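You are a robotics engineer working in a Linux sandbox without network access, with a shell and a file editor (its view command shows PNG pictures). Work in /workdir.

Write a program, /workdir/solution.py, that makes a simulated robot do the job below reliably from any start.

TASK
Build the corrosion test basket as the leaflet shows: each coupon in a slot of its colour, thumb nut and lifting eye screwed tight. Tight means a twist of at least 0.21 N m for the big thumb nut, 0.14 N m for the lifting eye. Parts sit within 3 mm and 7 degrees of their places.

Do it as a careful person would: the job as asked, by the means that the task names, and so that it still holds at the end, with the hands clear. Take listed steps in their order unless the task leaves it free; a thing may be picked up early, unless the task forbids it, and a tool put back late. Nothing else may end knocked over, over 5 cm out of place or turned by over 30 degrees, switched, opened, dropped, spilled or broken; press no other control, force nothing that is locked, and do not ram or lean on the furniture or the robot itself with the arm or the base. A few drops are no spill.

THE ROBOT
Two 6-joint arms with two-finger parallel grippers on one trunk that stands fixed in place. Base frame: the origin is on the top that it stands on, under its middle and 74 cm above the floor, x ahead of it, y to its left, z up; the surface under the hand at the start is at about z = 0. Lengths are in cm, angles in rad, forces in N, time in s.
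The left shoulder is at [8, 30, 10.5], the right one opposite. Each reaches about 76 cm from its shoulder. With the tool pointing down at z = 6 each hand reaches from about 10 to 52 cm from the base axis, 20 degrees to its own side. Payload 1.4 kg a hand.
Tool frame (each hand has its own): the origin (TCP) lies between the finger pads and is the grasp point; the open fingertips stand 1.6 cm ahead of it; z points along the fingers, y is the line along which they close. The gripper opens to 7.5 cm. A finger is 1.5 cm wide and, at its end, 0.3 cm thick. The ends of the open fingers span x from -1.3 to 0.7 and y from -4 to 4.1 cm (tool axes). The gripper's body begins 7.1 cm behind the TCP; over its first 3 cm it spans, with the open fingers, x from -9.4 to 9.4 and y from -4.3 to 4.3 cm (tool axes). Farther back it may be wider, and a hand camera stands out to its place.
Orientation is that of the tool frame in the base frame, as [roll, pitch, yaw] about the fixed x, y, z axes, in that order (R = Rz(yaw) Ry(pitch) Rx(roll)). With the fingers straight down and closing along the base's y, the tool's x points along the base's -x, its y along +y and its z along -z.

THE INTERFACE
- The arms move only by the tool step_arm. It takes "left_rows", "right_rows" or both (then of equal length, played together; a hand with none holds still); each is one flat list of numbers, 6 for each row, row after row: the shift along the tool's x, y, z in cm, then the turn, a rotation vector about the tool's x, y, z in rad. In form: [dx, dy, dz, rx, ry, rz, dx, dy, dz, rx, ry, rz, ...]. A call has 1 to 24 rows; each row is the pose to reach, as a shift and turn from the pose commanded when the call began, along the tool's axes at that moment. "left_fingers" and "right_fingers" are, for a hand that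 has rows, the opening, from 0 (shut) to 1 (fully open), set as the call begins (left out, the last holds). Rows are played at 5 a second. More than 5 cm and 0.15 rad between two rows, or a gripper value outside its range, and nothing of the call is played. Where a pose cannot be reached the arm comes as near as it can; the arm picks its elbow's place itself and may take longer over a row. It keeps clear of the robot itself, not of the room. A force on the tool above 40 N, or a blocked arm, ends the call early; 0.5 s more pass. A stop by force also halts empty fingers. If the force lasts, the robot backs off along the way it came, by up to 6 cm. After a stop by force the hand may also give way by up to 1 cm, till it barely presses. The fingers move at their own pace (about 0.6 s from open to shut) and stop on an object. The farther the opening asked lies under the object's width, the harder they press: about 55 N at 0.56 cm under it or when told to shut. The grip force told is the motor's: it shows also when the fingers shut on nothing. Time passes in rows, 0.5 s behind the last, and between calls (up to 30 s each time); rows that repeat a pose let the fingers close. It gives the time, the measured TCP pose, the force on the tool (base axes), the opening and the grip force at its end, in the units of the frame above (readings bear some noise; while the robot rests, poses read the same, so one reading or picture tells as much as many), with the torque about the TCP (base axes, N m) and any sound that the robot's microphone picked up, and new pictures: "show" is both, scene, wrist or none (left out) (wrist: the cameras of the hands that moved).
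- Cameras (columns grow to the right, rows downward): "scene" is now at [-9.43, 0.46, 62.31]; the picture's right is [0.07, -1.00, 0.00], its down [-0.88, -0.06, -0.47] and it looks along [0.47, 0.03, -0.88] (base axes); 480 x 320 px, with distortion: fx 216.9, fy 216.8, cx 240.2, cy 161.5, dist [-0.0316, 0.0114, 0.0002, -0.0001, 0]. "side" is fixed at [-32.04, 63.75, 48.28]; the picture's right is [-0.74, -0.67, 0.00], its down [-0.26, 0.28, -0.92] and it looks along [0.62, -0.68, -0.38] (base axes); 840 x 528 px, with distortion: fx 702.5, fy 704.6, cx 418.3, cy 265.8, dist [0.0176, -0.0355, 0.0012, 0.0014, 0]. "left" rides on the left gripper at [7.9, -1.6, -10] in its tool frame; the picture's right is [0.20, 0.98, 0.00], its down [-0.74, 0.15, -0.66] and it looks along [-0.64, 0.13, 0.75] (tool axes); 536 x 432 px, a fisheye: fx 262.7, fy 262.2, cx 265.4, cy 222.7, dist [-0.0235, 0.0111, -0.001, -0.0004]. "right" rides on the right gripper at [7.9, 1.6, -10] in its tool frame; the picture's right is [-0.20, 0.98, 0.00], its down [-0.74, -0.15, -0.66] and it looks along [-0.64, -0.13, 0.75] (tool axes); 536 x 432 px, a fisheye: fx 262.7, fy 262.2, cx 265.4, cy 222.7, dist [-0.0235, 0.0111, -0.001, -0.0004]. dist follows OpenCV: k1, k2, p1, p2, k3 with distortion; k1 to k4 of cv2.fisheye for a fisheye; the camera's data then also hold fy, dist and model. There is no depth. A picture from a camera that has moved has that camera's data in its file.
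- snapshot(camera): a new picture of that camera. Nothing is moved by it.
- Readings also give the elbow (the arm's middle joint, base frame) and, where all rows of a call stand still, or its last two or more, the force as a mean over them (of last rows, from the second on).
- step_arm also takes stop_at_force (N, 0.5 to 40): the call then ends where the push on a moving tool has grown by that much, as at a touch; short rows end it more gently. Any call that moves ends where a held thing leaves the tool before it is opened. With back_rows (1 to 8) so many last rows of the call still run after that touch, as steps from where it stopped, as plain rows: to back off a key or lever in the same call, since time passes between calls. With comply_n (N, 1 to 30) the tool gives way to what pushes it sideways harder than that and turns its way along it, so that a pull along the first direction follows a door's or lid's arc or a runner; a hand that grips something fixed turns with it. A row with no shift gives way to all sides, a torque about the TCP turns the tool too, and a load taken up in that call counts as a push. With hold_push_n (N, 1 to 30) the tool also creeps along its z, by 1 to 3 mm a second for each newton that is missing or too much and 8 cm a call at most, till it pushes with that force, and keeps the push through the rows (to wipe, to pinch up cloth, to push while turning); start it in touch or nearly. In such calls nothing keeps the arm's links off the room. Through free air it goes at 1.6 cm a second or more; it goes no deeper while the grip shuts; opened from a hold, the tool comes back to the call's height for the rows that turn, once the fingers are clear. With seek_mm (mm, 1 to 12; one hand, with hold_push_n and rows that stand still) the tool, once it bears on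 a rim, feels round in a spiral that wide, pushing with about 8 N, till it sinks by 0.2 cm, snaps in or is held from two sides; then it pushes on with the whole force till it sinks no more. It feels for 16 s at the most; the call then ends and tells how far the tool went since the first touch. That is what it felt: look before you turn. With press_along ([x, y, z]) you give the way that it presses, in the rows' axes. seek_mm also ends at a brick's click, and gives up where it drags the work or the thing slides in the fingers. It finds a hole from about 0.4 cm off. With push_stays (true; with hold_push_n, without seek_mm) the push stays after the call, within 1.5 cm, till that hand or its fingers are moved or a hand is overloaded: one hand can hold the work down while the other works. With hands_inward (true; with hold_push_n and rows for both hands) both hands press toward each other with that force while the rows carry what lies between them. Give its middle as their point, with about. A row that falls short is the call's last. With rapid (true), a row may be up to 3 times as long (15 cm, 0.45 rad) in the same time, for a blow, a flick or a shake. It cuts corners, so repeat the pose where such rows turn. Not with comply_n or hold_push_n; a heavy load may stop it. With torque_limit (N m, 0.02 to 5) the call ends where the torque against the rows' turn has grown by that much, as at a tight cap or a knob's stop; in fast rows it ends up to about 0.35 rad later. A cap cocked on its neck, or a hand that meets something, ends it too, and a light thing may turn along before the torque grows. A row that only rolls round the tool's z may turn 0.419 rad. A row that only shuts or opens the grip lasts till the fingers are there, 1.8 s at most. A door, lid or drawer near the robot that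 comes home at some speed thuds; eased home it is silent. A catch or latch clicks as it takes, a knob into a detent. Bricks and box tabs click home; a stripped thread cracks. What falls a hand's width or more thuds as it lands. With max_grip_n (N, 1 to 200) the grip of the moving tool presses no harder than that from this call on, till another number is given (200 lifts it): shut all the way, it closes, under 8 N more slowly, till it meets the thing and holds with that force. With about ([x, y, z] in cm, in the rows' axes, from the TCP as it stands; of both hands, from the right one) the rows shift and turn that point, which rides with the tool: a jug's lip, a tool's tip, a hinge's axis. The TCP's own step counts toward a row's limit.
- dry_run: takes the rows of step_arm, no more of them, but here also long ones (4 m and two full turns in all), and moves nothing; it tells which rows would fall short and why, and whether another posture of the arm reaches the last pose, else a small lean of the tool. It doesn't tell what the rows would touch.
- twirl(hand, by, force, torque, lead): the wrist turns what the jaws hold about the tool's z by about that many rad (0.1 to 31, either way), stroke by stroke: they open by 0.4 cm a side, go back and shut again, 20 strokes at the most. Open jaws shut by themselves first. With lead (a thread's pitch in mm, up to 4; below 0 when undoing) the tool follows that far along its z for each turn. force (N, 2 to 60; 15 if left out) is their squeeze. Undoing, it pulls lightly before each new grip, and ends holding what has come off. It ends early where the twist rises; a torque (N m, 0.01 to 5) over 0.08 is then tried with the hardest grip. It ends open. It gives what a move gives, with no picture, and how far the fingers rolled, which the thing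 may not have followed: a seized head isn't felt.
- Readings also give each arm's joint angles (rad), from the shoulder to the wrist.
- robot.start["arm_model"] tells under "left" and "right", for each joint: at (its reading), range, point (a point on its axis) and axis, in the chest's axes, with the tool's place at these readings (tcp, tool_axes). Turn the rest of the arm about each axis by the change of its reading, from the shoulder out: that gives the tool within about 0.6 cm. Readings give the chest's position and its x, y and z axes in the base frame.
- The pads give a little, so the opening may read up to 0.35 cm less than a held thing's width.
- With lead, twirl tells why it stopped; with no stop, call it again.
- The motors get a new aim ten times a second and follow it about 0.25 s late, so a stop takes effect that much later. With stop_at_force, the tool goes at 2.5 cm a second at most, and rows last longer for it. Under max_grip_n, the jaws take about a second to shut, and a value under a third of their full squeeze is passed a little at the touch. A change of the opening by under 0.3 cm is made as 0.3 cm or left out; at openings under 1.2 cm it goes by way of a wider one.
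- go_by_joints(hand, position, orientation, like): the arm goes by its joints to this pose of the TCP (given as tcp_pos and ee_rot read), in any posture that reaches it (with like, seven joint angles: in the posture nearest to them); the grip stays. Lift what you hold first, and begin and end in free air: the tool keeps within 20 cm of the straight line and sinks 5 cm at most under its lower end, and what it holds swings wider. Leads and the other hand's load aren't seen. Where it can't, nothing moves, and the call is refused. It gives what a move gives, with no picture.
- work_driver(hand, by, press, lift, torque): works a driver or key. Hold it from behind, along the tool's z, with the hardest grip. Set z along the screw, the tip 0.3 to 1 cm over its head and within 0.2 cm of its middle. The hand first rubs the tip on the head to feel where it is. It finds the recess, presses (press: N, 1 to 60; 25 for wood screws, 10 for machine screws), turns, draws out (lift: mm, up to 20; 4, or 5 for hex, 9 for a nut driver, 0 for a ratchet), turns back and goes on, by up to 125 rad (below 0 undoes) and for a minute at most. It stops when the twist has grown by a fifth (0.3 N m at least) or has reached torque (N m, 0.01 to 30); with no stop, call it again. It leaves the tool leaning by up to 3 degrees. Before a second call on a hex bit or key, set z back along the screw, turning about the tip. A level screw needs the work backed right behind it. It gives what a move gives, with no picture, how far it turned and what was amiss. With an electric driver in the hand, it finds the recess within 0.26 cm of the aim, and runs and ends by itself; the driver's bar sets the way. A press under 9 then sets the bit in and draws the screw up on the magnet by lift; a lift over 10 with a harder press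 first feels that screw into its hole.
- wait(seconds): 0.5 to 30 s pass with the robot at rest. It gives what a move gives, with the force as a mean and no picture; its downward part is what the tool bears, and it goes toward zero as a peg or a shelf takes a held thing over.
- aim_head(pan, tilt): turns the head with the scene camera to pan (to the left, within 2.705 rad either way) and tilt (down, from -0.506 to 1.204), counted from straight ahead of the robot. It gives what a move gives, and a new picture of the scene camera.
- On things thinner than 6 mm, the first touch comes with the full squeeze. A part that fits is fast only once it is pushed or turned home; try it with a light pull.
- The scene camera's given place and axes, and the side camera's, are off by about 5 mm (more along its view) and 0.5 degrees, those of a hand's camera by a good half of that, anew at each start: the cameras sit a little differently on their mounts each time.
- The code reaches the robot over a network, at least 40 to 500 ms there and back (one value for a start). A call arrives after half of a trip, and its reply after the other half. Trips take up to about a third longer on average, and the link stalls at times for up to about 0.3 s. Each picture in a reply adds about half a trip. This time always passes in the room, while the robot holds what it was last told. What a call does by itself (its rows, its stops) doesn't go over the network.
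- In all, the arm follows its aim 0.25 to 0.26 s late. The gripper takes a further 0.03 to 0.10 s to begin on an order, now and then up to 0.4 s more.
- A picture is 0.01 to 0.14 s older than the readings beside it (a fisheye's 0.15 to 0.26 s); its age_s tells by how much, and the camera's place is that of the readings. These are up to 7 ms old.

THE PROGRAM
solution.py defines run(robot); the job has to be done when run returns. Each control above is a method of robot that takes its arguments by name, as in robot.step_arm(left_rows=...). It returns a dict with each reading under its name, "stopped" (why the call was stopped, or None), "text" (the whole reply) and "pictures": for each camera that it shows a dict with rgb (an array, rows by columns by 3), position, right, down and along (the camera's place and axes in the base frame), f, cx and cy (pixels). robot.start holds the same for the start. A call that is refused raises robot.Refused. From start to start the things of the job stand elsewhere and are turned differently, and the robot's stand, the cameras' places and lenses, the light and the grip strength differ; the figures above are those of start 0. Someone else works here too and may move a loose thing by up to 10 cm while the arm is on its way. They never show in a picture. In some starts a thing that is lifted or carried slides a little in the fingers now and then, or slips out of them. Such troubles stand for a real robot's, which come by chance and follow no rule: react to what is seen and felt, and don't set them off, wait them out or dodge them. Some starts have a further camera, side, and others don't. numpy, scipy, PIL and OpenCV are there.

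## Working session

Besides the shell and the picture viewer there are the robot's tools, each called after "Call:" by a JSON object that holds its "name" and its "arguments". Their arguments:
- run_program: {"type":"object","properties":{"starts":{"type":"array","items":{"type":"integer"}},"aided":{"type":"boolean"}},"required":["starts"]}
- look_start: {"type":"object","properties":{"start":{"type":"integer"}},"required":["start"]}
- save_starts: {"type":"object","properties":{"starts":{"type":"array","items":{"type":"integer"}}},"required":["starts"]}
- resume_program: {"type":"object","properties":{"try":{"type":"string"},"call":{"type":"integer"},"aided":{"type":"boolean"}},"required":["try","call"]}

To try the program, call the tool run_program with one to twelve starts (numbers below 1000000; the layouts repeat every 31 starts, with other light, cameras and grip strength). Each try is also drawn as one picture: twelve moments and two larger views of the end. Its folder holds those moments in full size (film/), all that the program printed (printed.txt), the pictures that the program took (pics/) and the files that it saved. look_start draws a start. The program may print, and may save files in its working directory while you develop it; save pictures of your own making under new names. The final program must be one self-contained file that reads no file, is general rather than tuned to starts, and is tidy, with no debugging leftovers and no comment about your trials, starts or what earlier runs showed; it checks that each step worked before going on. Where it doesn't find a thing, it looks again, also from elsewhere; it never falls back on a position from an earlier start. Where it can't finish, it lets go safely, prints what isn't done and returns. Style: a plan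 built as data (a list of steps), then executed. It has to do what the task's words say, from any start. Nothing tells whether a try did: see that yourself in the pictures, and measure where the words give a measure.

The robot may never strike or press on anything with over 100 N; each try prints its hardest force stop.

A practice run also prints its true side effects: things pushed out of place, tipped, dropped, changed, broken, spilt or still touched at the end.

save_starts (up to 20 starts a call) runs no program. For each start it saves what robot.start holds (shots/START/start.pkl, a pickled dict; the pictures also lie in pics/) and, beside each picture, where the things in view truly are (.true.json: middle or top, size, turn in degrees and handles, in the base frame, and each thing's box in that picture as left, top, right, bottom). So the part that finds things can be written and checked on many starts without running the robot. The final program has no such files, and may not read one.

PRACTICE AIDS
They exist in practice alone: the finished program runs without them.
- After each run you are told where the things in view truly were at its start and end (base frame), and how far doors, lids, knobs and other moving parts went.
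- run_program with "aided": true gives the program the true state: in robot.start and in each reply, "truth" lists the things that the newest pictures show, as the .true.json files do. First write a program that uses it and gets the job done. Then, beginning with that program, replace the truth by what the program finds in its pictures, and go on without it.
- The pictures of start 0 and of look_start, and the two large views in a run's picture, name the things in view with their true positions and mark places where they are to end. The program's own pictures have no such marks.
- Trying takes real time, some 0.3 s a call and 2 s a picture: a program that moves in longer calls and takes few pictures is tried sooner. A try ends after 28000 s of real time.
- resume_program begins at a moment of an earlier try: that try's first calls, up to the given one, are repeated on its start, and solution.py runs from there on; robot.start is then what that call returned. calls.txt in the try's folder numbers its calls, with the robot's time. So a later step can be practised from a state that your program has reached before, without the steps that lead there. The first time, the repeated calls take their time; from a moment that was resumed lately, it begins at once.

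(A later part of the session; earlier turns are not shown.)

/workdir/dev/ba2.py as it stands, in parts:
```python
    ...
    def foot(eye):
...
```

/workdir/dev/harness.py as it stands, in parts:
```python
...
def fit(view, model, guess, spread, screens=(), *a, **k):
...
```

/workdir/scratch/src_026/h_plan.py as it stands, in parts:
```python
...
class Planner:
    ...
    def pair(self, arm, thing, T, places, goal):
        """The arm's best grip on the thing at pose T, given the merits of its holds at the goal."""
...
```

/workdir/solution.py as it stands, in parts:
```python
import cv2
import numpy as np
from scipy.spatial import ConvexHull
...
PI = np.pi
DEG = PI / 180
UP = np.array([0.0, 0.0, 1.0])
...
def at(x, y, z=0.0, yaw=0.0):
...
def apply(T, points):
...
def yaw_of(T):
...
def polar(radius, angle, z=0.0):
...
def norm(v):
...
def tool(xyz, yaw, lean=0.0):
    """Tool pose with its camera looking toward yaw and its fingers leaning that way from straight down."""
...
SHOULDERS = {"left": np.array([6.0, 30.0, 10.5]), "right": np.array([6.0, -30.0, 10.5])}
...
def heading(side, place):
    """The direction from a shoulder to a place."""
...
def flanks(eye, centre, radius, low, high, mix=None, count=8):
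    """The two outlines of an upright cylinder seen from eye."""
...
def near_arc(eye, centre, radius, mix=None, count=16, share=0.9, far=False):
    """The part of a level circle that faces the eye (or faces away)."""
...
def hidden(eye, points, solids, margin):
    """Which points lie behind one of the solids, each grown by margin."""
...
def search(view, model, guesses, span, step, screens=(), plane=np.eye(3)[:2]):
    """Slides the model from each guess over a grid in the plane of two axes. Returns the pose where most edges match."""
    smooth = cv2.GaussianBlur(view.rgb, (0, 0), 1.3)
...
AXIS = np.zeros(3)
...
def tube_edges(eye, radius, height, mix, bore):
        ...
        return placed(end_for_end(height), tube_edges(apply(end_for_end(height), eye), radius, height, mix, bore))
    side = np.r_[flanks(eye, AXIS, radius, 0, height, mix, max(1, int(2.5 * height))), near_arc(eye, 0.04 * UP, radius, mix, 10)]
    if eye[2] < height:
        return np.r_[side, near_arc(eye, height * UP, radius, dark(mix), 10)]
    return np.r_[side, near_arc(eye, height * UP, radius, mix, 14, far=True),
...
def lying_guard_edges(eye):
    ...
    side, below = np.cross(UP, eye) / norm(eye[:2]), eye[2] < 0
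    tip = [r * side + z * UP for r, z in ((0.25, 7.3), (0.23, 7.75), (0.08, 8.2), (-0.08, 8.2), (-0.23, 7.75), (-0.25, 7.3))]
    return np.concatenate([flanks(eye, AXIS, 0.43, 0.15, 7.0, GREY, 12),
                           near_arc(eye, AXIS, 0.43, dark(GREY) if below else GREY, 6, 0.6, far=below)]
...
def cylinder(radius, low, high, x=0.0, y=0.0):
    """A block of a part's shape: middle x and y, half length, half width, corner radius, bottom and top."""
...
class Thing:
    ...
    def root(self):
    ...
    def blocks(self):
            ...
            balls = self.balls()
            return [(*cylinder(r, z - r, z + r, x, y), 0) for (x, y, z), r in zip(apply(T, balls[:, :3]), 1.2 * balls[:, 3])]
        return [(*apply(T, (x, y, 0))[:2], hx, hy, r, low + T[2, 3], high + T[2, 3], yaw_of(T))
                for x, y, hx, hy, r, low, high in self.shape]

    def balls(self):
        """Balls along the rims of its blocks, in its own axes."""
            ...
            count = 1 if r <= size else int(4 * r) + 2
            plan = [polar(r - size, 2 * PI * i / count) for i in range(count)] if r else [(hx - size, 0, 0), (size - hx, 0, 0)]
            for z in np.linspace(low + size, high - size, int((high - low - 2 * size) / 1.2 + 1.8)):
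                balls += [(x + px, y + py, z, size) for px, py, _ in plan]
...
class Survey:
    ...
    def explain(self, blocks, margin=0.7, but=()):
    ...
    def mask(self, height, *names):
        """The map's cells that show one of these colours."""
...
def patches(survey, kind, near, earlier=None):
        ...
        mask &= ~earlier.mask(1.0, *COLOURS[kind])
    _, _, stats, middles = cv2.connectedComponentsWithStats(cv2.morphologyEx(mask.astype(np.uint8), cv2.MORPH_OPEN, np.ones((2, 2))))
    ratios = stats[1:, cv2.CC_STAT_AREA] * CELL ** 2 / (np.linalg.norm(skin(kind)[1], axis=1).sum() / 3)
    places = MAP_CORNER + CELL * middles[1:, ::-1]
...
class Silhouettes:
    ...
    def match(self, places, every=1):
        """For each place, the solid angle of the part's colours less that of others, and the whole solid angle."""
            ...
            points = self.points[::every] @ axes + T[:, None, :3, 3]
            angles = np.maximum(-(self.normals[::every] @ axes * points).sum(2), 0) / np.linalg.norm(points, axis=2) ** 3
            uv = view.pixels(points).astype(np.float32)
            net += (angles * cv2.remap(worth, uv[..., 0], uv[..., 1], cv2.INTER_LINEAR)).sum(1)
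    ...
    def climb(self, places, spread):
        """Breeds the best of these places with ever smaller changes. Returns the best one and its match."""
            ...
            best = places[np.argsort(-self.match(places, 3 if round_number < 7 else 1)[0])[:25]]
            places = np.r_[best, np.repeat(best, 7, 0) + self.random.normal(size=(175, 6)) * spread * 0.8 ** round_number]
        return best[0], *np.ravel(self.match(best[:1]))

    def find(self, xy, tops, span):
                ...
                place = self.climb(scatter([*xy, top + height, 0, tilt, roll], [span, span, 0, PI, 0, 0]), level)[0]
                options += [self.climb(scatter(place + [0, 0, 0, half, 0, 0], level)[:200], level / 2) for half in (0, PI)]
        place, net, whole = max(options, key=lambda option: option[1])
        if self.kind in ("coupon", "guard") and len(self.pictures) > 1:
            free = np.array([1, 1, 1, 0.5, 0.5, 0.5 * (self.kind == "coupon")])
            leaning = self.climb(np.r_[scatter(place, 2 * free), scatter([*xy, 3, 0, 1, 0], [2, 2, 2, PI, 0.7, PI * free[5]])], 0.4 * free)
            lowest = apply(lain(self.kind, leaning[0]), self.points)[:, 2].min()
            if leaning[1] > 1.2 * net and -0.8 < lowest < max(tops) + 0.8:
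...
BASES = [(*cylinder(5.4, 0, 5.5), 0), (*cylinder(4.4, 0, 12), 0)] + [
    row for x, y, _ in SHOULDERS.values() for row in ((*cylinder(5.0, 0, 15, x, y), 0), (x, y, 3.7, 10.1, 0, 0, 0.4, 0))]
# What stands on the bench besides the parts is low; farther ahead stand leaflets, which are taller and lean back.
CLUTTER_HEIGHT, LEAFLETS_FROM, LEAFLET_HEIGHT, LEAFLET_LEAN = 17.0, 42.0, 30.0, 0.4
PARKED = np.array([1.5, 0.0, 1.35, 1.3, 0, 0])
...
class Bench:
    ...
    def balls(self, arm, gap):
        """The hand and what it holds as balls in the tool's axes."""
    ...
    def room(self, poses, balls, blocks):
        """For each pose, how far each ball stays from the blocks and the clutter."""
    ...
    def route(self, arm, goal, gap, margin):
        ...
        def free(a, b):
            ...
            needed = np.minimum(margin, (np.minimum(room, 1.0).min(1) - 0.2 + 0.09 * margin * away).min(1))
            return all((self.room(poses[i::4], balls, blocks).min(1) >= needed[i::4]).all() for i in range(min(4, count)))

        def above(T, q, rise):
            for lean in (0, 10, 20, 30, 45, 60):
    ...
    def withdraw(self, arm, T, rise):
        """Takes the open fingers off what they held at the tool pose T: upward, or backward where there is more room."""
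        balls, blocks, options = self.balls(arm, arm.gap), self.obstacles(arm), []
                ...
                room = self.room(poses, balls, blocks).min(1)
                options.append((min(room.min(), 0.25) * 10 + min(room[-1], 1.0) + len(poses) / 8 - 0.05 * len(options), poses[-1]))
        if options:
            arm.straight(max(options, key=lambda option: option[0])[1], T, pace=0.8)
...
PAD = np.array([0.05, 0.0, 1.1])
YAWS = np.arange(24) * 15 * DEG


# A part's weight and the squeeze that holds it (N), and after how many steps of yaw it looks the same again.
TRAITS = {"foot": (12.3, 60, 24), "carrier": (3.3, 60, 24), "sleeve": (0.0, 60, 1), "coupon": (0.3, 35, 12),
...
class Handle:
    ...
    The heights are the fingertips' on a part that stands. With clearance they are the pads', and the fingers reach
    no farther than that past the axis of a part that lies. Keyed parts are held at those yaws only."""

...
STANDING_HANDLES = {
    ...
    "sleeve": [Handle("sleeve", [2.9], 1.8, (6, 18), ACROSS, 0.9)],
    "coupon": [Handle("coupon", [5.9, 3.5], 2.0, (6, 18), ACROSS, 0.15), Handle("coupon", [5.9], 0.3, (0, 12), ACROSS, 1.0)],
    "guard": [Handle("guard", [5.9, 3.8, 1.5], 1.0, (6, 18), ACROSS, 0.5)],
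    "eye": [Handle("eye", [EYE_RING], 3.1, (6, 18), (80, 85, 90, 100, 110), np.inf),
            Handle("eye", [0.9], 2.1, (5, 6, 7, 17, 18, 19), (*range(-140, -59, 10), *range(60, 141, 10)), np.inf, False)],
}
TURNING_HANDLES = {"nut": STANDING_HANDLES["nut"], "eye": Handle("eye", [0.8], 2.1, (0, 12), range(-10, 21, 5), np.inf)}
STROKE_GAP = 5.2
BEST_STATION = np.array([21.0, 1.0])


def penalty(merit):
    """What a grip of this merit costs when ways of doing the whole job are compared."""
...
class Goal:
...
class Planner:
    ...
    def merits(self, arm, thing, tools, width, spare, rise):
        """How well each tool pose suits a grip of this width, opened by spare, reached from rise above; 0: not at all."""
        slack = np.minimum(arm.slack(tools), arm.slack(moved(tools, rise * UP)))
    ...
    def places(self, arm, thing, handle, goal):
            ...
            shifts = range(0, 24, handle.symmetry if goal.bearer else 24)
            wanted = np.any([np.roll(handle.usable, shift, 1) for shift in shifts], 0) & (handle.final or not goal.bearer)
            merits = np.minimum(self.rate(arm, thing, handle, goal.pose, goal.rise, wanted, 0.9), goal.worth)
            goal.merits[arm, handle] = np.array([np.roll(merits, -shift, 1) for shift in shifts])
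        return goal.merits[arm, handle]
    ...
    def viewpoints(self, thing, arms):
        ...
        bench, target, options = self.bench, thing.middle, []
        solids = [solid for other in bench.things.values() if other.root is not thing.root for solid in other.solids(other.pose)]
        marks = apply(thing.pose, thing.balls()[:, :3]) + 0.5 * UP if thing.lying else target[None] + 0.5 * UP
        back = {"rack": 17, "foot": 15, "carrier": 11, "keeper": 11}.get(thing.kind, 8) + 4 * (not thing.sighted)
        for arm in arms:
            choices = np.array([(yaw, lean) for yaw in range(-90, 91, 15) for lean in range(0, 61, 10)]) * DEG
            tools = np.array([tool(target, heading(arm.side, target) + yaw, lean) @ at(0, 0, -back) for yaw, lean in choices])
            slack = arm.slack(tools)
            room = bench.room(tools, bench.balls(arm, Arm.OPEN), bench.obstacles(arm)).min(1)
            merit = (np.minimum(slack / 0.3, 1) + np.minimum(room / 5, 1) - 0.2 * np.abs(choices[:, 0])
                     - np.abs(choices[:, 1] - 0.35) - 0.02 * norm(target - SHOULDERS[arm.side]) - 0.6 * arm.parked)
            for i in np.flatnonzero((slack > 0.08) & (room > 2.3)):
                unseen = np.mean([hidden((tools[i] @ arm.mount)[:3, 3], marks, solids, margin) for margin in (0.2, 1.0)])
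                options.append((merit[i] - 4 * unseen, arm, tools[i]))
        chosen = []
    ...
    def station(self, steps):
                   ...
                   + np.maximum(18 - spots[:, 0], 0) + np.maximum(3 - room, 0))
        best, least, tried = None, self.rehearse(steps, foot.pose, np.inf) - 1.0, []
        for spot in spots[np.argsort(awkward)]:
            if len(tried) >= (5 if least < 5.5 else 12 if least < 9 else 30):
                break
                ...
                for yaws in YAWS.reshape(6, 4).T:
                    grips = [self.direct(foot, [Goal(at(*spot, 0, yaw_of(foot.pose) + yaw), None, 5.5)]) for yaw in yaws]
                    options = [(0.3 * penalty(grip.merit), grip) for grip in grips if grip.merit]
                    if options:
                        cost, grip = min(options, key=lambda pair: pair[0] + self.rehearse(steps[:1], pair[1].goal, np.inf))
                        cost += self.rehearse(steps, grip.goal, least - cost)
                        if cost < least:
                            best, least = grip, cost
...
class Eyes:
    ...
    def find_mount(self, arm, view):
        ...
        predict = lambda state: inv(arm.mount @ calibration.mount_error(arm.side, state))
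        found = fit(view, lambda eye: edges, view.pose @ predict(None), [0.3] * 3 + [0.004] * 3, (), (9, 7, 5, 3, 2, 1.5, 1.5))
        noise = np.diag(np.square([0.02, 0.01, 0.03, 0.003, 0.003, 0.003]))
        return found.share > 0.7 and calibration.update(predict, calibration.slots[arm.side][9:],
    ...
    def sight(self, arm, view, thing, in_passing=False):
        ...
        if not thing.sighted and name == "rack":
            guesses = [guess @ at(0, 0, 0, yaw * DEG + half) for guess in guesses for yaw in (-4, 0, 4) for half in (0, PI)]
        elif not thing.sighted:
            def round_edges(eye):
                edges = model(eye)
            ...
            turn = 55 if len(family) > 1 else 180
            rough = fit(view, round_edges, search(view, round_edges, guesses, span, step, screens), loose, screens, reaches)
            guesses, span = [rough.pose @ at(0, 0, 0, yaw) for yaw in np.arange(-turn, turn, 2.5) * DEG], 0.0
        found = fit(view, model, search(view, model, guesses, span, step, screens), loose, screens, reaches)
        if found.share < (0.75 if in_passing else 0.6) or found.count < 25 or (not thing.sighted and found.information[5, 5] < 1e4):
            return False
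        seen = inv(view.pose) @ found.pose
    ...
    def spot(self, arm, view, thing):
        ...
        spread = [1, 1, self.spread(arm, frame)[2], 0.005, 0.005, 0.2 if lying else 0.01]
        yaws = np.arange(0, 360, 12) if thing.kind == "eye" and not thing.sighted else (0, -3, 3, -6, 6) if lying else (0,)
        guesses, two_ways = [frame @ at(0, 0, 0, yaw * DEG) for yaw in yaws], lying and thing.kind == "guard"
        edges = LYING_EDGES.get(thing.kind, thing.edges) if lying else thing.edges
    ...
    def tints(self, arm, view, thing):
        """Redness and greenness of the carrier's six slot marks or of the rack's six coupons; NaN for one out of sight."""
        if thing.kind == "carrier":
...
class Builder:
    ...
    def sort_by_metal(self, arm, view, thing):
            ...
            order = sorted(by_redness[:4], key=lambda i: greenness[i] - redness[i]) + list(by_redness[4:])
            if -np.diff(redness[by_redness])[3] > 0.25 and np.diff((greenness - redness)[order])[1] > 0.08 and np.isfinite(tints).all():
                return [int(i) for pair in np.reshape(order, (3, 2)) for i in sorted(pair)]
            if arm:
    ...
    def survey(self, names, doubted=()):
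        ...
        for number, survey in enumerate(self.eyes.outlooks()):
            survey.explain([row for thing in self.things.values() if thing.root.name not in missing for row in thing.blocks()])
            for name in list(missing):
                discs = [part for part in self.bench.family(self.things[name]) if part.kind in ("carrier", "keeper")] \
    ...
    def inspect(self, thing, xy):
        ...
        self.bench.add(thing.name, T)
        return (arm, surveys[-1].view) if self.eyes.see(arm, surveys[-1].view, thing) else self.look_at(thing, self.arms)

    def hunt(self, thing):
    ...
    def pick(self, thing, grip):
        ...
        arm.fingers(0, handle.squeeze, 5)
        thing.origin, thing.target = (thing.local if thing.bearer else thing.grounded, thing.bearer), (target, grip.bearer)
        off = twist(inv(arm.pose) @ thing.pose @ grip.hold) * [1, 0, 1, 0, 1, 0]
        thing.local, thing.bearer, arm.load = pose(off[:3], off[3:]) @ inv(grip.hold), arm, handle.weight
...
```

```bash
cd /workdir && awk 'length>120 {print FILENAME":"FNR": "length}' src/*.py; python3 -m pyflakes --version; python3 -m black --version; python3 -m pycodestyle --version; cat tools/ed.py; cat dev/r1.py; cat dev/harness.py | head -80
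```

```text
src/d_fit.py:9: 121
src/e1_parts.py:77: 129
src/e1_parts.py:104: 125
src/e1_parts.py:266: 125
src/e1_parts.py:276: 127
src/e3_fallen.py:25: 133
src/e3_fallen.py:48: 121
src/e3_fallen.py:58: 122
src/e3_fallen.py:68: 123
src/e3_fallen.py:72: 139
src/g_bench.py:11: 121
src/g_bench.py:100: 122
src/g_bench.py:167: 121
src/g_bench.py:174: 131
src/h_plan.py:63: 125
src/h_plan.py:66: 123
src/h_plan.py:104: 122
src/h_plan.py:135: 122
src/h_plan.py:221: 129
src/h_plan.py:226: 126
src/h_plan.py:232: 121
src/h_plan.py:321: 121
src/h_plan.py:324: 124
src/i_sight.py:73: 127
src/i_sight.py:98: 124
src/i_sight.py:104: 124
src/i_sight.py:107: 132
src/i_sight.py:141: 123
src/i_sight.py:199: 123
src/j_skills.py:52: 136
src/j_skills.py:66: 127
src/j_skills.py:125: 121
src/j_skills.py:174: 123
def ed(name, *pairs):
    import glob
    p = glob.glob(f'/workdir/src/{name}*.py')[0] if '/' not in name else name; s = open(p).read()
    for a, b in zip(pairs[::2], pairs[1::2]):
        assert s.count(a) == 1, (name, s.count(a), a)
        s = s.replace(a, b)
    open(p, 'w').write(s)
def cut(name, a, b, new):
    import glob
    p = glob.glob(f'/workdir/src/{name}*.py')[0] if '/' not in name else name; s = open(p).read()
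    i = s.index(a); j = s.index(b, i + 1) if b else len(s)
    open(p, 'w').write(s[:i] + new + s[j:])
def evaluate(robot):
    robot.snapshot(camera='scene')
    if not Dev.truth: return 'no truth'
    F = true_pose('foot'); out = []
    def rel(t): return apply(inv(F), [*t['centre'][:2], t['foot_top_z'][0]])
    for n, z in (('carrier', 1.5), ('sleeve', 5.1), ('keeper', 9.1), ('washer', 11.5), ('nut', 12.0), ('eye', 13.6)):
        t = Dev.truth[TRUE_NAMES[n]][0]; d = rel(t) - [0, 0, z]
        if norm(d) > .2 or t['tilt'] > 3: out.append(f"{n} off {d} tilt {t['tilt']}")
    for n in ('copper coupon', 'brass coupon', 'steel coupon', 'guard rod'):
        for t in Dev.truth[n]:
            p = rel(t); a = np.arctan2(p[1], p[0]) / DEG % 360
            if abs(norm(p[:2]) - (4.6 if n[0] == 'g' else 3.6)) > .3 or abs(p[2] - 1.9) > .15 or t['tilt'] > 5: out.append(f"{n} at {p} tilt {t['tilt']}")
            log(n, p, round(a), t['tilt'])
    return '; '.join(out) or 'ALL IN PLACE'
def go_on(robot, b, first):
    try:
        for step in PLAN[first:]:
            save_state(b, f'{PLAN.index(step)} {step.action} {step.part}')
            b.perform(step)
        b.perform(CLEAR_HANDS); save_state(b, 'end')
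        e = evaluate(robot); log('EVAL', e); print(e)
    except Exception as e: log(traceback.format_exc()); print('FAIL', step.action, step.part, repr(e))
    print('t', Dev.t, 'calls', Dev.calls)
def run(robot):
    robot = Wrapped(robot); go_on(robot, Builder(robot, PLAN), 0)


# ======== development harness (not part of the final program) ========
import os, pickle, time, traceback, sys
from PIL import Image
np.set_printoptions(precision=2, suppress=True, linewidth=170)
class Dev:
    calls = 0; t = 0; truth = {}; n = 0; logf = None; reply = None
def log(*a):
    if Dev.logf is None: Dev.logf = open('log.txt', 'w')
    print(f'[{Dev.calls:4d} {Dev.t:6.1f}]', *a, file=Dev.logf, flush=True)
def tw(T): return twist(T) * [1, 1, 1, 57.3, 57.3, 57.3]
class Wrapped:
    def __init__(s, robot): s.r = robot; s.start = robot.start; s.Refused = robot.Refused; s.note(robot.start)
    def note(s, r):
        Dev.t = r.get('time_s', Dev.t); Dev.reply = r
        for t in r.get('truth') or []: Dev.truth.setdefault(t['name'], []); 
        if r.get('truth'):
            for n in {t['name'] for t in r['truth']}: Dev.truth[n] = [t for t in r['truth'] if t['name'] == n]
    def __getattr__(s, name):
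        def call(**kw):
            r = getattr(s.r, name)(**kw); Dev.calls += 1; s.note(r)
            extra = [l for l in r['text'].split('\n') if not any(l.startswith(p) for p in ('time_s', 'left_', 'right_', 'chest', 'head', 'left joints', 'right joints', 'pictures', 'truth'))]
            if r.get('stopped') or (extra and name != 'snapshot'): log('  !', name, r.get('stopped'), '|', ' / '.join(extra)[:500])
            return r
        return call
_fit = fit
def fit(view, model, guess, spread, screens=(), *a, **k):
    f = _fit(view, model, guess, spread, screens, *a, **k)
    who = sys._getframe(1); label = who.f_code.co_name + '_' + str(who.f_locals.get('name') or getattr(who.f_locals.get('thing'), 'name', '')).replace(' ', '')
    Dev.n += 1
    log(f'  fit{Dev.n} {label} share {f.share:.2f} n {f.count} moved', tw(inv(guess) @ f.pose))
    try:
        e = placed(inv(view.pose) @ f.pose, visible_edges(view, model, f.pose, screens))
        uv, _, off, h = find_edges(view, e, 1.5)
        lo = np.maximum(uv.min(0) - 20, 0).astype(int); hi = np.minimum(uv.max(0) + 20, view.rgb.shape[1::-1]).astype(int)
        sc = min(8, 520 / max(hi - lo))
        im = cv2.resize(view.rgb[lo[1]:hi[1], lo[0]:hi[0]].astype(np.uint8), None, fx=sc, fy=sc, interpolation=cv2.INTER_CUBIC)
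        for p, ok in zip(uv, (h > 5) & (abs(off) < .6)):
            q = (p - lo + .5) * sc - .5
            cv2.circle(im, (int(q[0] * 16), int(q[1] * 16)), 18, (0, 255, 0) if ok else (255, 0, 255), -1, cv2.LINE_AA, 4)
        cv2.putText(im, f'{Dev.n} {label}', (3, 14), 0, .5, (255, 255, 0), 1)
        os.makedirs('fits', exist_ok=True); Image.fromarray(im).save(f'fits/{Dev.n:03d}.jpg', quality=88)
    except Exception as ex: log('  no overlay', ex)
    return f
class _P(pickle.Pickler):
    def persistent_id(s, o): return 'robot' if isinstance(o, Wrapped) else None
def dump(obj, path):
    class P(pickle.Pickler):
        def reducer_override(s, o):
            if isinstance(o, type) or type(o).__name__ == 'function':
                if globals().get(o.__name__) is o and o.__module__ == __name__: return (getattr, (_NS, o.__name__))
            return NotImplemented
        def persistent_id(s, o): return 'robot' if isinstance(o, Wrapped) else 'ns' if o is _NS else None
    with open(path, 'wb') as f: P(f).dump((obj, Dev.calls))
def save_state(obj, tag=''):
    os.makedirs('states', exist_ok=True); dump(obj, f'states/{Dev.calls}.pkl'); log('STATE', Dev.calls, tag)
class _NSC:
    def __getattr__(s, n): return globals()[n]
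_NS = _NSC()
def load_state(path, robot):
    class U(pickle.Unpickler):
        def persistent_load(s, pid): return robot if pid == 'robot' else _NS
    obj, Dev.calls = U(open(path, 'rb')).load()
    return obj
TRUE_NAMES = {'foot': 'basket foot', 'carrier': 'slotted carrier', 'keeper': 'keeper disc', 'sleeve': 'spacer sleeve', 'nut': 'big thumb nut', 'eye': 'lifting eye', 'washer': 'thick washer'}
def true_pose(name):
    if name == 'rack':
        w = Dev.truth['thick washer'][0]; yaw = (w['yaw'] + 90) * DEG
        return at(*w['centre'][:2], 0, yaw) @ at(10.5, 3.2)
    t = Dev.truth[TRUE_NAMES[name]][0]
    return at(*t['centre'][:2], t['foot_top_z'][0], t['yaw'] * DEG)
def truth_line(*names):
    return '; '.join(f"{n} {t['centre']} yaw {t['yaw']} tilt {t['tilt']}" for n in names for t in Dev.truth.get(TRUE_NAMES.get(n, n), []))
python3.13: No module named pyflakes
python3.13: No module named black
python3.13: No module named pycodestyle
```

```bash
cd /workdir && cat dev/trace.py; cat tools/L.sh tools/S.sh
```

```text
# ---- tracing
def _desc(x):
    if isinstance(x, Thing): return x.name
    if isinstance(x, Arm): return x.side
    if isinstance(x, Step): return f'<{x.action} {x.part}>'
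    if isinstance(x, Grip): return f'grip({x.merit:.1f} {x.arm.side if x.arm else None} w{x.handle.width if x.arm else 0} lean {np.arcsin(-x.hold[2, 0]) / DEG if x.arm else 0:.0f}/{180 - tilt_of(x.hold) / DEG if x.arm else 0:.0f} to {x.bearer.name if x.bearer else None})'
    if isinstance(x, np.ndarray): return str(x[:3, 3]) if x.shape == (4, 4) else str(x) if x.size < 8 else '..'
    if isinstance(x, (list, tuple)): return '[' + ','.join(_desc(y) for y in x[:4]) + ']'
    if isinstance(x, float): return f'{x:.2f}'
    if isinstance(x, (View, Survey)): return ''
    return str(x)
Dev.depth = 0
def _trace(cls, name, after=None, enter=True):
    f = getattr(cls, name)
    def g(self, *a, **k):
        if enter: log('.' * Dev.depth + name, *[_desc(x) for x in a])
        Dev.depth += 1
        try: r = f(self, *a, **k)
        finally: Dev.depth -= 1
        if after: log('.' * Dev.depth + '=' + name, _desc(r), after(self, *a))
        return r
    setattr(cls, name, g)
def nearest_truth(thing):
    names = [TRUE_NAMES[thing.kind]] if thing.kind in TRUE_NAMES else ['guard rod'] if thing.kind == 'guard' else [c + ' coupon' for c in ('copper', 'brass', 'steel')] if thing.kind == 'coupon' else []
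    l = [t for n in names for t in Dev.truth.get(n, [])]
    return min(l, key=lambda t: norm(np.array(t['centre']) - thing.middle)) if l else None
def where(thing):
    T = thing.pose; s = f'{thing.name} est {T[:3, 3]} yaw {yaw_of(T) / DEG:.1f} tilt {tilt_of(T) / DEG:.1f}'
    if isinstance(thing.bearer, Arm): s += f' inhand {thing.local[:3, 3]}'
    elif thing.bearer: s += f' local {tw(thing.local)}'
    t = nearest_truth(thing)
    if t: s += f" TRUE {t['centre']} z0 {t['foot_top_z'][0]} yaw {t['yaw']} tilt {t['tilt']}"
    return s
def armline(arm):
    T = arm.pose
    return f'tcp {T[:3, 3]} lean {180 - tilt_of(T) / DEG:.0f} gap {arm.gap} F {arm.force} lag {np.round((arm.aim - arm.read) * 1000).astype(int)}'
for _n in ('survey', 'look_at', 'locate', 'review', 'fetch', 'take_aim', 'insert', 'put_down', 'hunt', 'fit', 'stand', 'screw', 'recover'): _trace(Builder, _n)
_trace(Builder, 'pick', lambda s, t, g: armline(g.arm))
_trace(Builder, 'inspect', lambda s, t, xy: where(t))
_trace(Silhouettes, 'find', lambda s, *a: '', False)
_trace(Builder, 'let_go')
_trace(Builder, 'push_to', lambda s, arm, t, seat, h, p: f'to {h:.2f} rel {tw(inv(seat) @ t.pose)} F {arm.force}', False)
_trace(Eyes, 'see', lambda s, arm, v, t: arm.side + ' ' + where(t), False)
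_trace(Arm, 'settle', lambda s, T, p=AXIS, *a: f'miss {s.miss(T, p)} rot {tw(inv(T) @ s.pose)[3:]} droop {np.round(s.droop * 1000).astype(int)}', False)
_trace(Builder, 'enter', lambda s, arm, t, seat, h: f'{t.name} at {t.height_over(seat) - h:.2f}', False)
_trace(Arm, 'fingers', lambda s, *a: armline(s), False)
_trace(Bench, 'route', lambda s, arm, goal, *a: f'{arm.side} to {goal[:3, 3]} lean {180 - tilt_of(goal) / DEG:.0f}', False)
_trace(Builder, 'sweep', lambda s, arm, *a: armline(arm) + f' M {arm.torque[2]} tw {arm.twisting():.2f}', False)
_trace(Planner, 'station', lambda s, *a: '', False)
_ti = Trouble.__init__
def _tinit(s, *a): _ti(s, *a); log('TROUBLE', *a)
Trouble.__init__ = _tinit
View.__getstate__ = lambda s: {**s.__dict__, 'rgb': cv2.imencode('.png', s.rgb.astype(np.uint8))[1]}
View.__setstate__ = lambda s, d: s.__dict__.update({**d, 'rgb': cv2.imdecode(d['rgb'], 1).astype(np.float32)})
_see = Eyes.see
def _see_saved(self, arm, view, thing):
    if sys._getframe(1).f_code.co_name != 'see' and not os.environ.get('OFFLINE'):
        os.makedirs('sees', exist_ok=True); c, self.bench.clutter = self.bench.clutter, None
        dump((self, arm, view, thing, Dev.truth), f'sees/{Dev.n + 1}.pkl'); self.bench.clutter = c
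    return _see(self, arm, view, thing)
Eyes.see = _see_saved
#!/bin/bash
# L.sh run [from-line] [count]: compact log
f=$(ls -d /workdir/runs/*$1 | tail -1)/log.txt
sed -E 's/ +/ /g; s/\[ /[/g; s/ \]/]/g; s/=route \[\[.*\]\] (left|right) to/go \1/' $f | tail -n +${2:-1} | head -${3:-1000} | cut -c1-${W:-230}
#!/bin/bash
# S.sh run state-pattern [count]: log from the line that matches
W=${W:-200} /workdir/tools/L.sh $1 | awk -v p="$2" 'index($0,p){f=1} f' | grep -v "^\[[0-9. ]*\] \.*\(go \|look_at\|locate\|review\|fetch\)" | head -${3:-60}
```

```bash
cd /workdir && cp -r src scratch/src_031 && cat > scratch/tidy1.py <<'EOF'
from ed import ed
ed('a_geom', 'import cv2\n', '''"""Builds the corrosion test basket.

The job is the list PLAN at the end of this file; a Builder carries out its steps and checks each one. Things are found
by their colours and measured by fitting their edges in the hands' pictures, from which the arms' errors are learnt too.
"""

import cv2
''')
ed('d_fit', '''"""Slides the model from each guess over a grid in the plane of two axes. Returns the pose where most edges match."""''',
 '''"""Slides the model from each guess over a grid in the plane of two axes. Returns the pose that matches best."""''')
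ed('e1_parts',
'''    side = np.r_[flanks(eye, AXIS, radius, 0, height, mix, max(1, int(2.5 * height))), near_arc(eye, 0.04 * UP, radius, mix, 10)]
''', '''    side = np.r_[flanks(eye, AXIS, radius, 0, height, mix, max(1, int(2.5 * height))),
                 near_arc(eye, 0.04 * UP, radius, mix, 10)]
''',
'''    tip = [r * side + z * UP for r, z in ((0.25, 7.3), (0.23, 7.75), (0.08, 8.2), (-0.08, 8.2), (-0.23, 7.75), (-0.25, 7.3))]
''', '''    profile = ((0.25, 7.3), (0.23, 7.75), (0.08, 8.2), (-0.08, 8.2), (-0.23, 7.75), (-0.25, 7.3))
    tip = [r * side + z * UP for r, z in profile]
''',
'''            return [(*cylinder(r, z - r, z + r, x, y), 0) for (x, y, z), r in zip(apply(T, balls[:, :3]), 1.2 * balls[:, 3])]
''', '''            return [(*cylinder(r, z - r, z + r, x, y), 0)
                    for (x, y, z), r in zip(apply(T, balls[:, :3]), 1.2 * balls[:, 3])]
''',
'''            plan = [polar(r - size, 2 * PI * i / count) for i in range(count)] if r else [(hx - size, 0, 0), (size - hx, 0, 0)]
''', '''            ends = [(hx - size, 0, 0), (size - hx, 0, 0)]
            plan = [polar(r - size, 2 * PI * i / count) for i in range(count)] if r else ends
''')
ed('e3_fallen',
'''    _, _, stats, middles = cv2.connectedComponentsWithStats(cv2.morphologyEx(mask.astype(np.uint8), cv2.MORPH_OPEN, np.ones((2, 2))))
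''', '''    mask = cv2.morphologyEx(mask.astype(np.uint8), cv2.MORPH_OPEN, np.ones((2, 2)))
    _, _, stats, middles = cv2.connectedComponentsWithStats(mask)
''',
'''            angles = np.maximum(-(self.normals[::every] @ axes * points).sum(2), 0) / np.linalg.norm(points, axis=2) ** 3
''', '''            facing = np.maximum(-(self.normals[::every] @ axes * points).sum(2), 0)
            angles = facing / np.linalg.norm(points, axis=2) ** 3
''',
'''            places = np.r_[best, np.repeat(best, 7, 0) + self.random.normal(size=(175, 6)) * spread * 0.8 ** round_number]
''', '''            changes = self.random.normal(size=(175, 6)) * spread * 0.8 ** round_number
            places = np.r_[best, np.repeat(best, 7, 0) + changes]
''',
'''                options += [self.climb(scatter(place + [0, 0, 0, half, 0, 0], level)[:200], level / 2) for half in (0, PI)]
''', '''                options += [self.climb(scatter(place + [0, 0, 0, half, 0, 0], level)[:200], level / 2)
                            for half in (0, PI)]
''',
'''            leaning = self.climb(np.r_[scatter(place, 2 * free), scatter([*xy, 3, 0, 1, 0], [2, 2, 2, PI, 0.7, PI * free[5]])], 0.4 * free)
''', '''            places = np.r_[scatter(place, 2 * free), scatter([*xy, 3, 0, 1, 0], [2, 2, 2, PI, 0.7, PI * free[5]])]
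            leaning = self.climb(places, 0.4 * free)
''')
ed('g_bench',
'''    row for x, y, _ in SHOULDERS.values() for row in ((*cylinder(5.0, 0, 15, x, y), 0), (x, y, 3.7, 10.1, 0, 0, 0.4, 0))]
''', '''    row for x, y, _ in SHOULDERS.values()
    for row in ((*cylinder(5.0, 0, 15, x, y), 0), (x, y, 3.7, 10.1, 0, 0, 0.4, 0))]
''',
'''            return all((self.room(poses[i::4], balls, blocks).min(1) >= needed[i::4]).all() for i in range(min(4, count)))
''', '''            return all((self.room(poses[i::4], balls, blocks).min(1) >= needed[i::4]).all()
                       for i in range(min(4, count)))
''',
'''"""Takes the open fingers off what they held at the tool pose T: upward, or backward where there is more room."""''',
'''"""Takes the open fingers off what they held at the tool pose T: upward, or backward if that is freer."""''',
'''                options.append((min(room.min(), 0.25) * 10 + min(room[-1], 1.0) + len(poses) / 8 - 0.05 * len(options), poses[-1]))
''', '''                merit = min(room.min(), 0.25) * 10 + min(room[-1], 1.0) + len(poses) / 8 - 0.05 * len(options)
                options.append((merit, poses[-1]))
''')
ed('h_plan',
'''YAWS = np.arange(24) * 15 * DEG


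# A part''', '''YAWS = np.arange(24) * 15 * DEG
# A part''',
'''    "coupon": [Handle("coupon", [5.9, 3.5], 2.0, (6, 18), ACROSS, 0.15), Handle("coupon", [5.9], 0.3, (0, 12), ACROSS, 1.0)],
''', '''    "coupon": [Handle("coupon", [5.9, 3.5], 2.0, (6, 18), ACROSS, 0.15),
               Handle("coupon", [5.9], 0.3, (0, 12), ACROSS, 1.0)],
''',
'''            Handle("eye", [0.9], 2.1, (5, 6, 7, 17, 18, 19), (*range(-140, -59, 10), *range(60, 141, 10)), np.inf, False)],
}
TURNING_HANDLES = {"nut": STANDING_HANDLES["nut"], "eye": Handle("eye", [0.8], 2.1, (0, 12), range(-10, 21, 5), np.inf)}
''', '''            Handle("eye", [0.9], 2.1, (5, 6, 7, 17, 18, 19), (*range(-140, -59, 10), *range(60, 141, 10)), np.inf,
                   final=False)],
}
TURNING_HANDLES = {
    "nut": STANDING_HANDLES["nut"],
    "eye": Handle("eye", [0.8], 2.1, (0, 12), range(-10, 21, 5), np.inf),
}
''',
'''no farther than that past the axis of a part that lies. Keyed parts are held at those yaws only."""''',
'''no farther than that past the axis of a part that lies. Keyed parts are held at those yaws only. A handle that is
    not final serves only to move the part on the bench."""''',
'''"""How well each tool pose suits a grip of this width, opened by spare, reached from rise above; 0: not at all."""''',
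'''"""How well each tool pose suits a grip of this width, opened by spare and reached from rise above; 0: not."""''',
'''            wanted = np.any([np.roll(handle.usable, shift, 1) for shift in shifts], 0) & (handle.final or not goal.bearer)
''', '''            wanted = np.any([np.roll(handle.usable, shift, 1) for shift in shifts], 0)
            wanted &= handle.final or not goal.bearer
''',
'''        solids = [solid for other in bench.things.values() if other.root is not thing.root for solid in other.solids(other.pose)]
''', '''        others = [other for other in bench.things.values() if other.root is not thing.root]
        solids = [solid for other in others for solid in other.solids(other.pose)]
''',
'''        for arm in arms:
            choices = np.array([(yaw, lean) for yaw in range(-90, 91, 15) for lean in range(0, 61, 10)]) * DEG
            tools = np.array([tool(target, heading(arm.side, target) + yaw, lean) @ at(0, 0, -back) for yaw, lean in choices])
''', '''        choices = np.array([(yaw, lean) for yaw in range(-90, 91, 15) for lean in range(0, 61, 10)]) * DEG
        for arm in arms:
            ahead = heading(arm.side, target)
            tools = np.array([tool(target, ahead + yaw, lean) @ at(0, 0, -back) for yaw, lean in choices])
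''',
'''                unseen = np.mean([hidden((tools[i] @ arm.mount)[:3, 3], marks, solids, margin) for margin in (0.2, 1.0)])
''', '''                eye = (tools[i] @ arm.mount)[:3, 3]
                unseen = np.mean([hidden(eye, marks, solids, margin) for margin in (0.2, 1.0)])
''',
'''                    grips = [self.direct(foot, [Goal(at(*spot, 0, yaw_of(foot.pose) + yaw), None, 5.5)]) for yaw in yaws]
                    options = [(0.3 * penalty(grip.merit), grip) for grip in grips if grip.merit]
                    if options:
                        cost, grip = min(options, key=lambda pair: pair[0] + self.rehearse(steps[:1], pair[1].goal, np.inf))
                        cost += self.rehearse(steps, grip.goal, least - cost)
''', '''                    goals = [Goal(at(*spot, 0, yaw_of(foot.pose) + yaw), None, 5.5) for yaw in yaws]
                    grips = [grip for grip in (self.direct(foot, [goal]) for goal in goals) if grip.merit]
                    if grips:
                        grip = min(grips, key=lambda one: moving(one) + self.rehearse(steps[:1], one.goal, np.inf))
                        cost = moving(grip) + self.rehearse(steps, grip.goal, least - moving(grip))
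''',
'''        best, least, tried = None, self.rehearse(steps, foot.pose, np.inf) - 1.0, []
''', '''        best, least, tried = None, self.rehearse(steps, foot.pose, np.inf) - 1.0, []
        moving = lambda grip: 0.3 * penalty(grip.merit)
''')
ed('i_sight',
'''        found = fit(view, lambda eye: edges, view.pose @ predict(None), [0.3] * 3 + [0.004] * 3, (), (9, 7, 5, 3, 2, 1.5, 1.5))
''', '''        spread, reaches = [0.3] * 3 + [0.004] * 3, (9, 7, 5, 3, 2, 1.5, 1.5)
        found = fit(view, lambda eye: edges, view.pose @ predict(None), spread, (), reaches)
''',
'''            guesses = [guess @ at(0, 0, 0, yaw * DEG + half) for guess in guesses for yaw in (-4, 0, 4) for half in (0, PI)]
''', '''            guesses = [guess @ at(0, 0, 0, yaw * DEG + half)
                       for guess in guesses for yaw in (-4, 0, 4) for half in (0, PI)]
''',
'''            rough = fit(view, round_edges, search(view, round_edges, guesses, span, step, screens), loose, screens, reaches)
''', '''            guess = search(view, round_edges, guesses, span, step, screens)
            rough = fit(view, round_edges, guess, loose, screens, reaches)
''',
'''        if found.share < (0.75 if in_passing else 0.6) or found.count < 25 or (not thing.sighted and found.information[5, 5] < 1e4):
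''', '''        yaw_known = thing.sighted or found.information[5, 5] >= 1e4
        if found.share < (0.75 if in_passing else 0.6) or found.count < 25 or not yaw_known:
''',
'''        yaws = np.arange(0, 360, 12) if thing.kind == "eye" and not thing.sighted else (0, -3, 3, -6, 6) if lying else (0,)
''', '''        any_way = thing.kind == "eye" and not thing.sighted
        yaws = np.arange(0, 360, 12) if any_way else (0, -3, 3, -6, 6) if lying else (0,)
''',
'''"""Redness and greenness of the carrier's six slot marks or of the rack's six coupons; NaN for one out of sight."""''',
'''"""Redness and greenness of the carrier's six slot marks or the rack's six coupons; NaN for one not seen."""''')
ed('j_skills',
'''            if -np.diff(redness[by_redness])[3] > 0.25 and np.diff((greenness - redness)[order])[1] > 0.08 and np.isfinite(tints).all():
''', '''            distinct = -np.diff(redness[by_redness])[3] > 0.25 and np.diff((greenness - redness)[order])[1] > 0.08
            if distinct and np.isfinite(tints).all():
''',
'''            survey.explain([row for thing in self.things.values() if thing.root.name not in missing for row in thing.blocks()])
''', '''            known = [thing for thing in self.things.values() if thing.root.name not in missing]
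            survey.explain([row for thing in known for row in thing.blocks()])
''',
'''        return (arm, surveys[-1].view) if self.eyes.see(arm, surveys[-1].view, thing) else self.look_at(thing, self.arms)
''', '''        view = surveys[-1].view
        return (arm, view) if self.eyes.see(arm, view, thing) else self.look_at(thing, self.arms)
''',
'''        thing.origin, thing.target = (thing.local if thing.bearer else thing.grounded, thing.bearer), (target, grip.bearer)
''', '''        thing.origin = thing.local if thing.bearer else thing.grounded, thing.bearer
        thing.target = target, grip.bearer
''')
EOF
PYTHONPATH=tools python3 scratch/tidy1.py && cat > tools/build.sh <<'EOF'
#!/bin/bash
# build.sh [dev files...]
cd /workdir; python3 - <<'PY'
import glob
open('solution.py', 'w').write('\n\n\n'.join(open(p).read().strip('\n') for p in sorted(glob.glob('src/*.py'))) + '\n')
PY
if [ $# -gt 0 ]; then cat dev/harness.py "$@" >> solution.py; fi
python3 -c "import ast;ast.parse(open('/workdir/solution.py').read())"
EOF
tools/build.sh; awk 'length>120 {print FILENAME":"FNR": "length}' src/*.py; wc solution.py
cat > scratch/unused.py <<'EOF'
import ast, re, collections
s = open('/workdir/solution.py').read(); t = ast.parse(s)
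words = collections.Counter(re.findall(r'[A-Za-z_]\w*', s))
for n in ast.walk(t):
    if isinstance(n, (ast.FunctionDef, ast.ClassDef)) and words[n.name] < 2: print('unused def', n.name)
    if isinstance(n, ast.Name) and isinstance(n.ctx, ast.Store) and words[n.id] < 2: print('unused name', n.id)
    if isinstance(n, ast.Attribute) and isinstance(n.ctx, ast.Store) and words[n.attr] < 2: print('unused attr', n.attr)
for f in ast.walk(t):
    if isinstance(f, ast.FunctionDef):
        loads = {n.id for n in ast.walk(f) if isinstance(n, ast.Name) and isinstance(n.ctx, ast.Load)}
        stores = {n.id for n in ast.walk(f) if isinstance(n, ast.Name) and isinstance(n.ctx, ast.Store)} | {a.arg for a in f.args.args}
        for x in stores - loads - {'_', 'self', 'step'}: print('unused local', f.name, x)
EOF
python3 scratch/unused.py
```

```text
  2303  14888 118571 solution.py
unused local washer_edges eye
unused local rack_edges eye
unused local settle attempt
```

```bash
cd /workdir && PYTHONPATH=tools python3 -c "
from ed import ed
ed('f_arm', 'for attempt in range(tries + (not self.aim_known)):', 'for _ in range(tries + (not self.aim_known)):')" && tools/build.sh dev/trace.py dev/r1.py
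```

```text
(no output)
```

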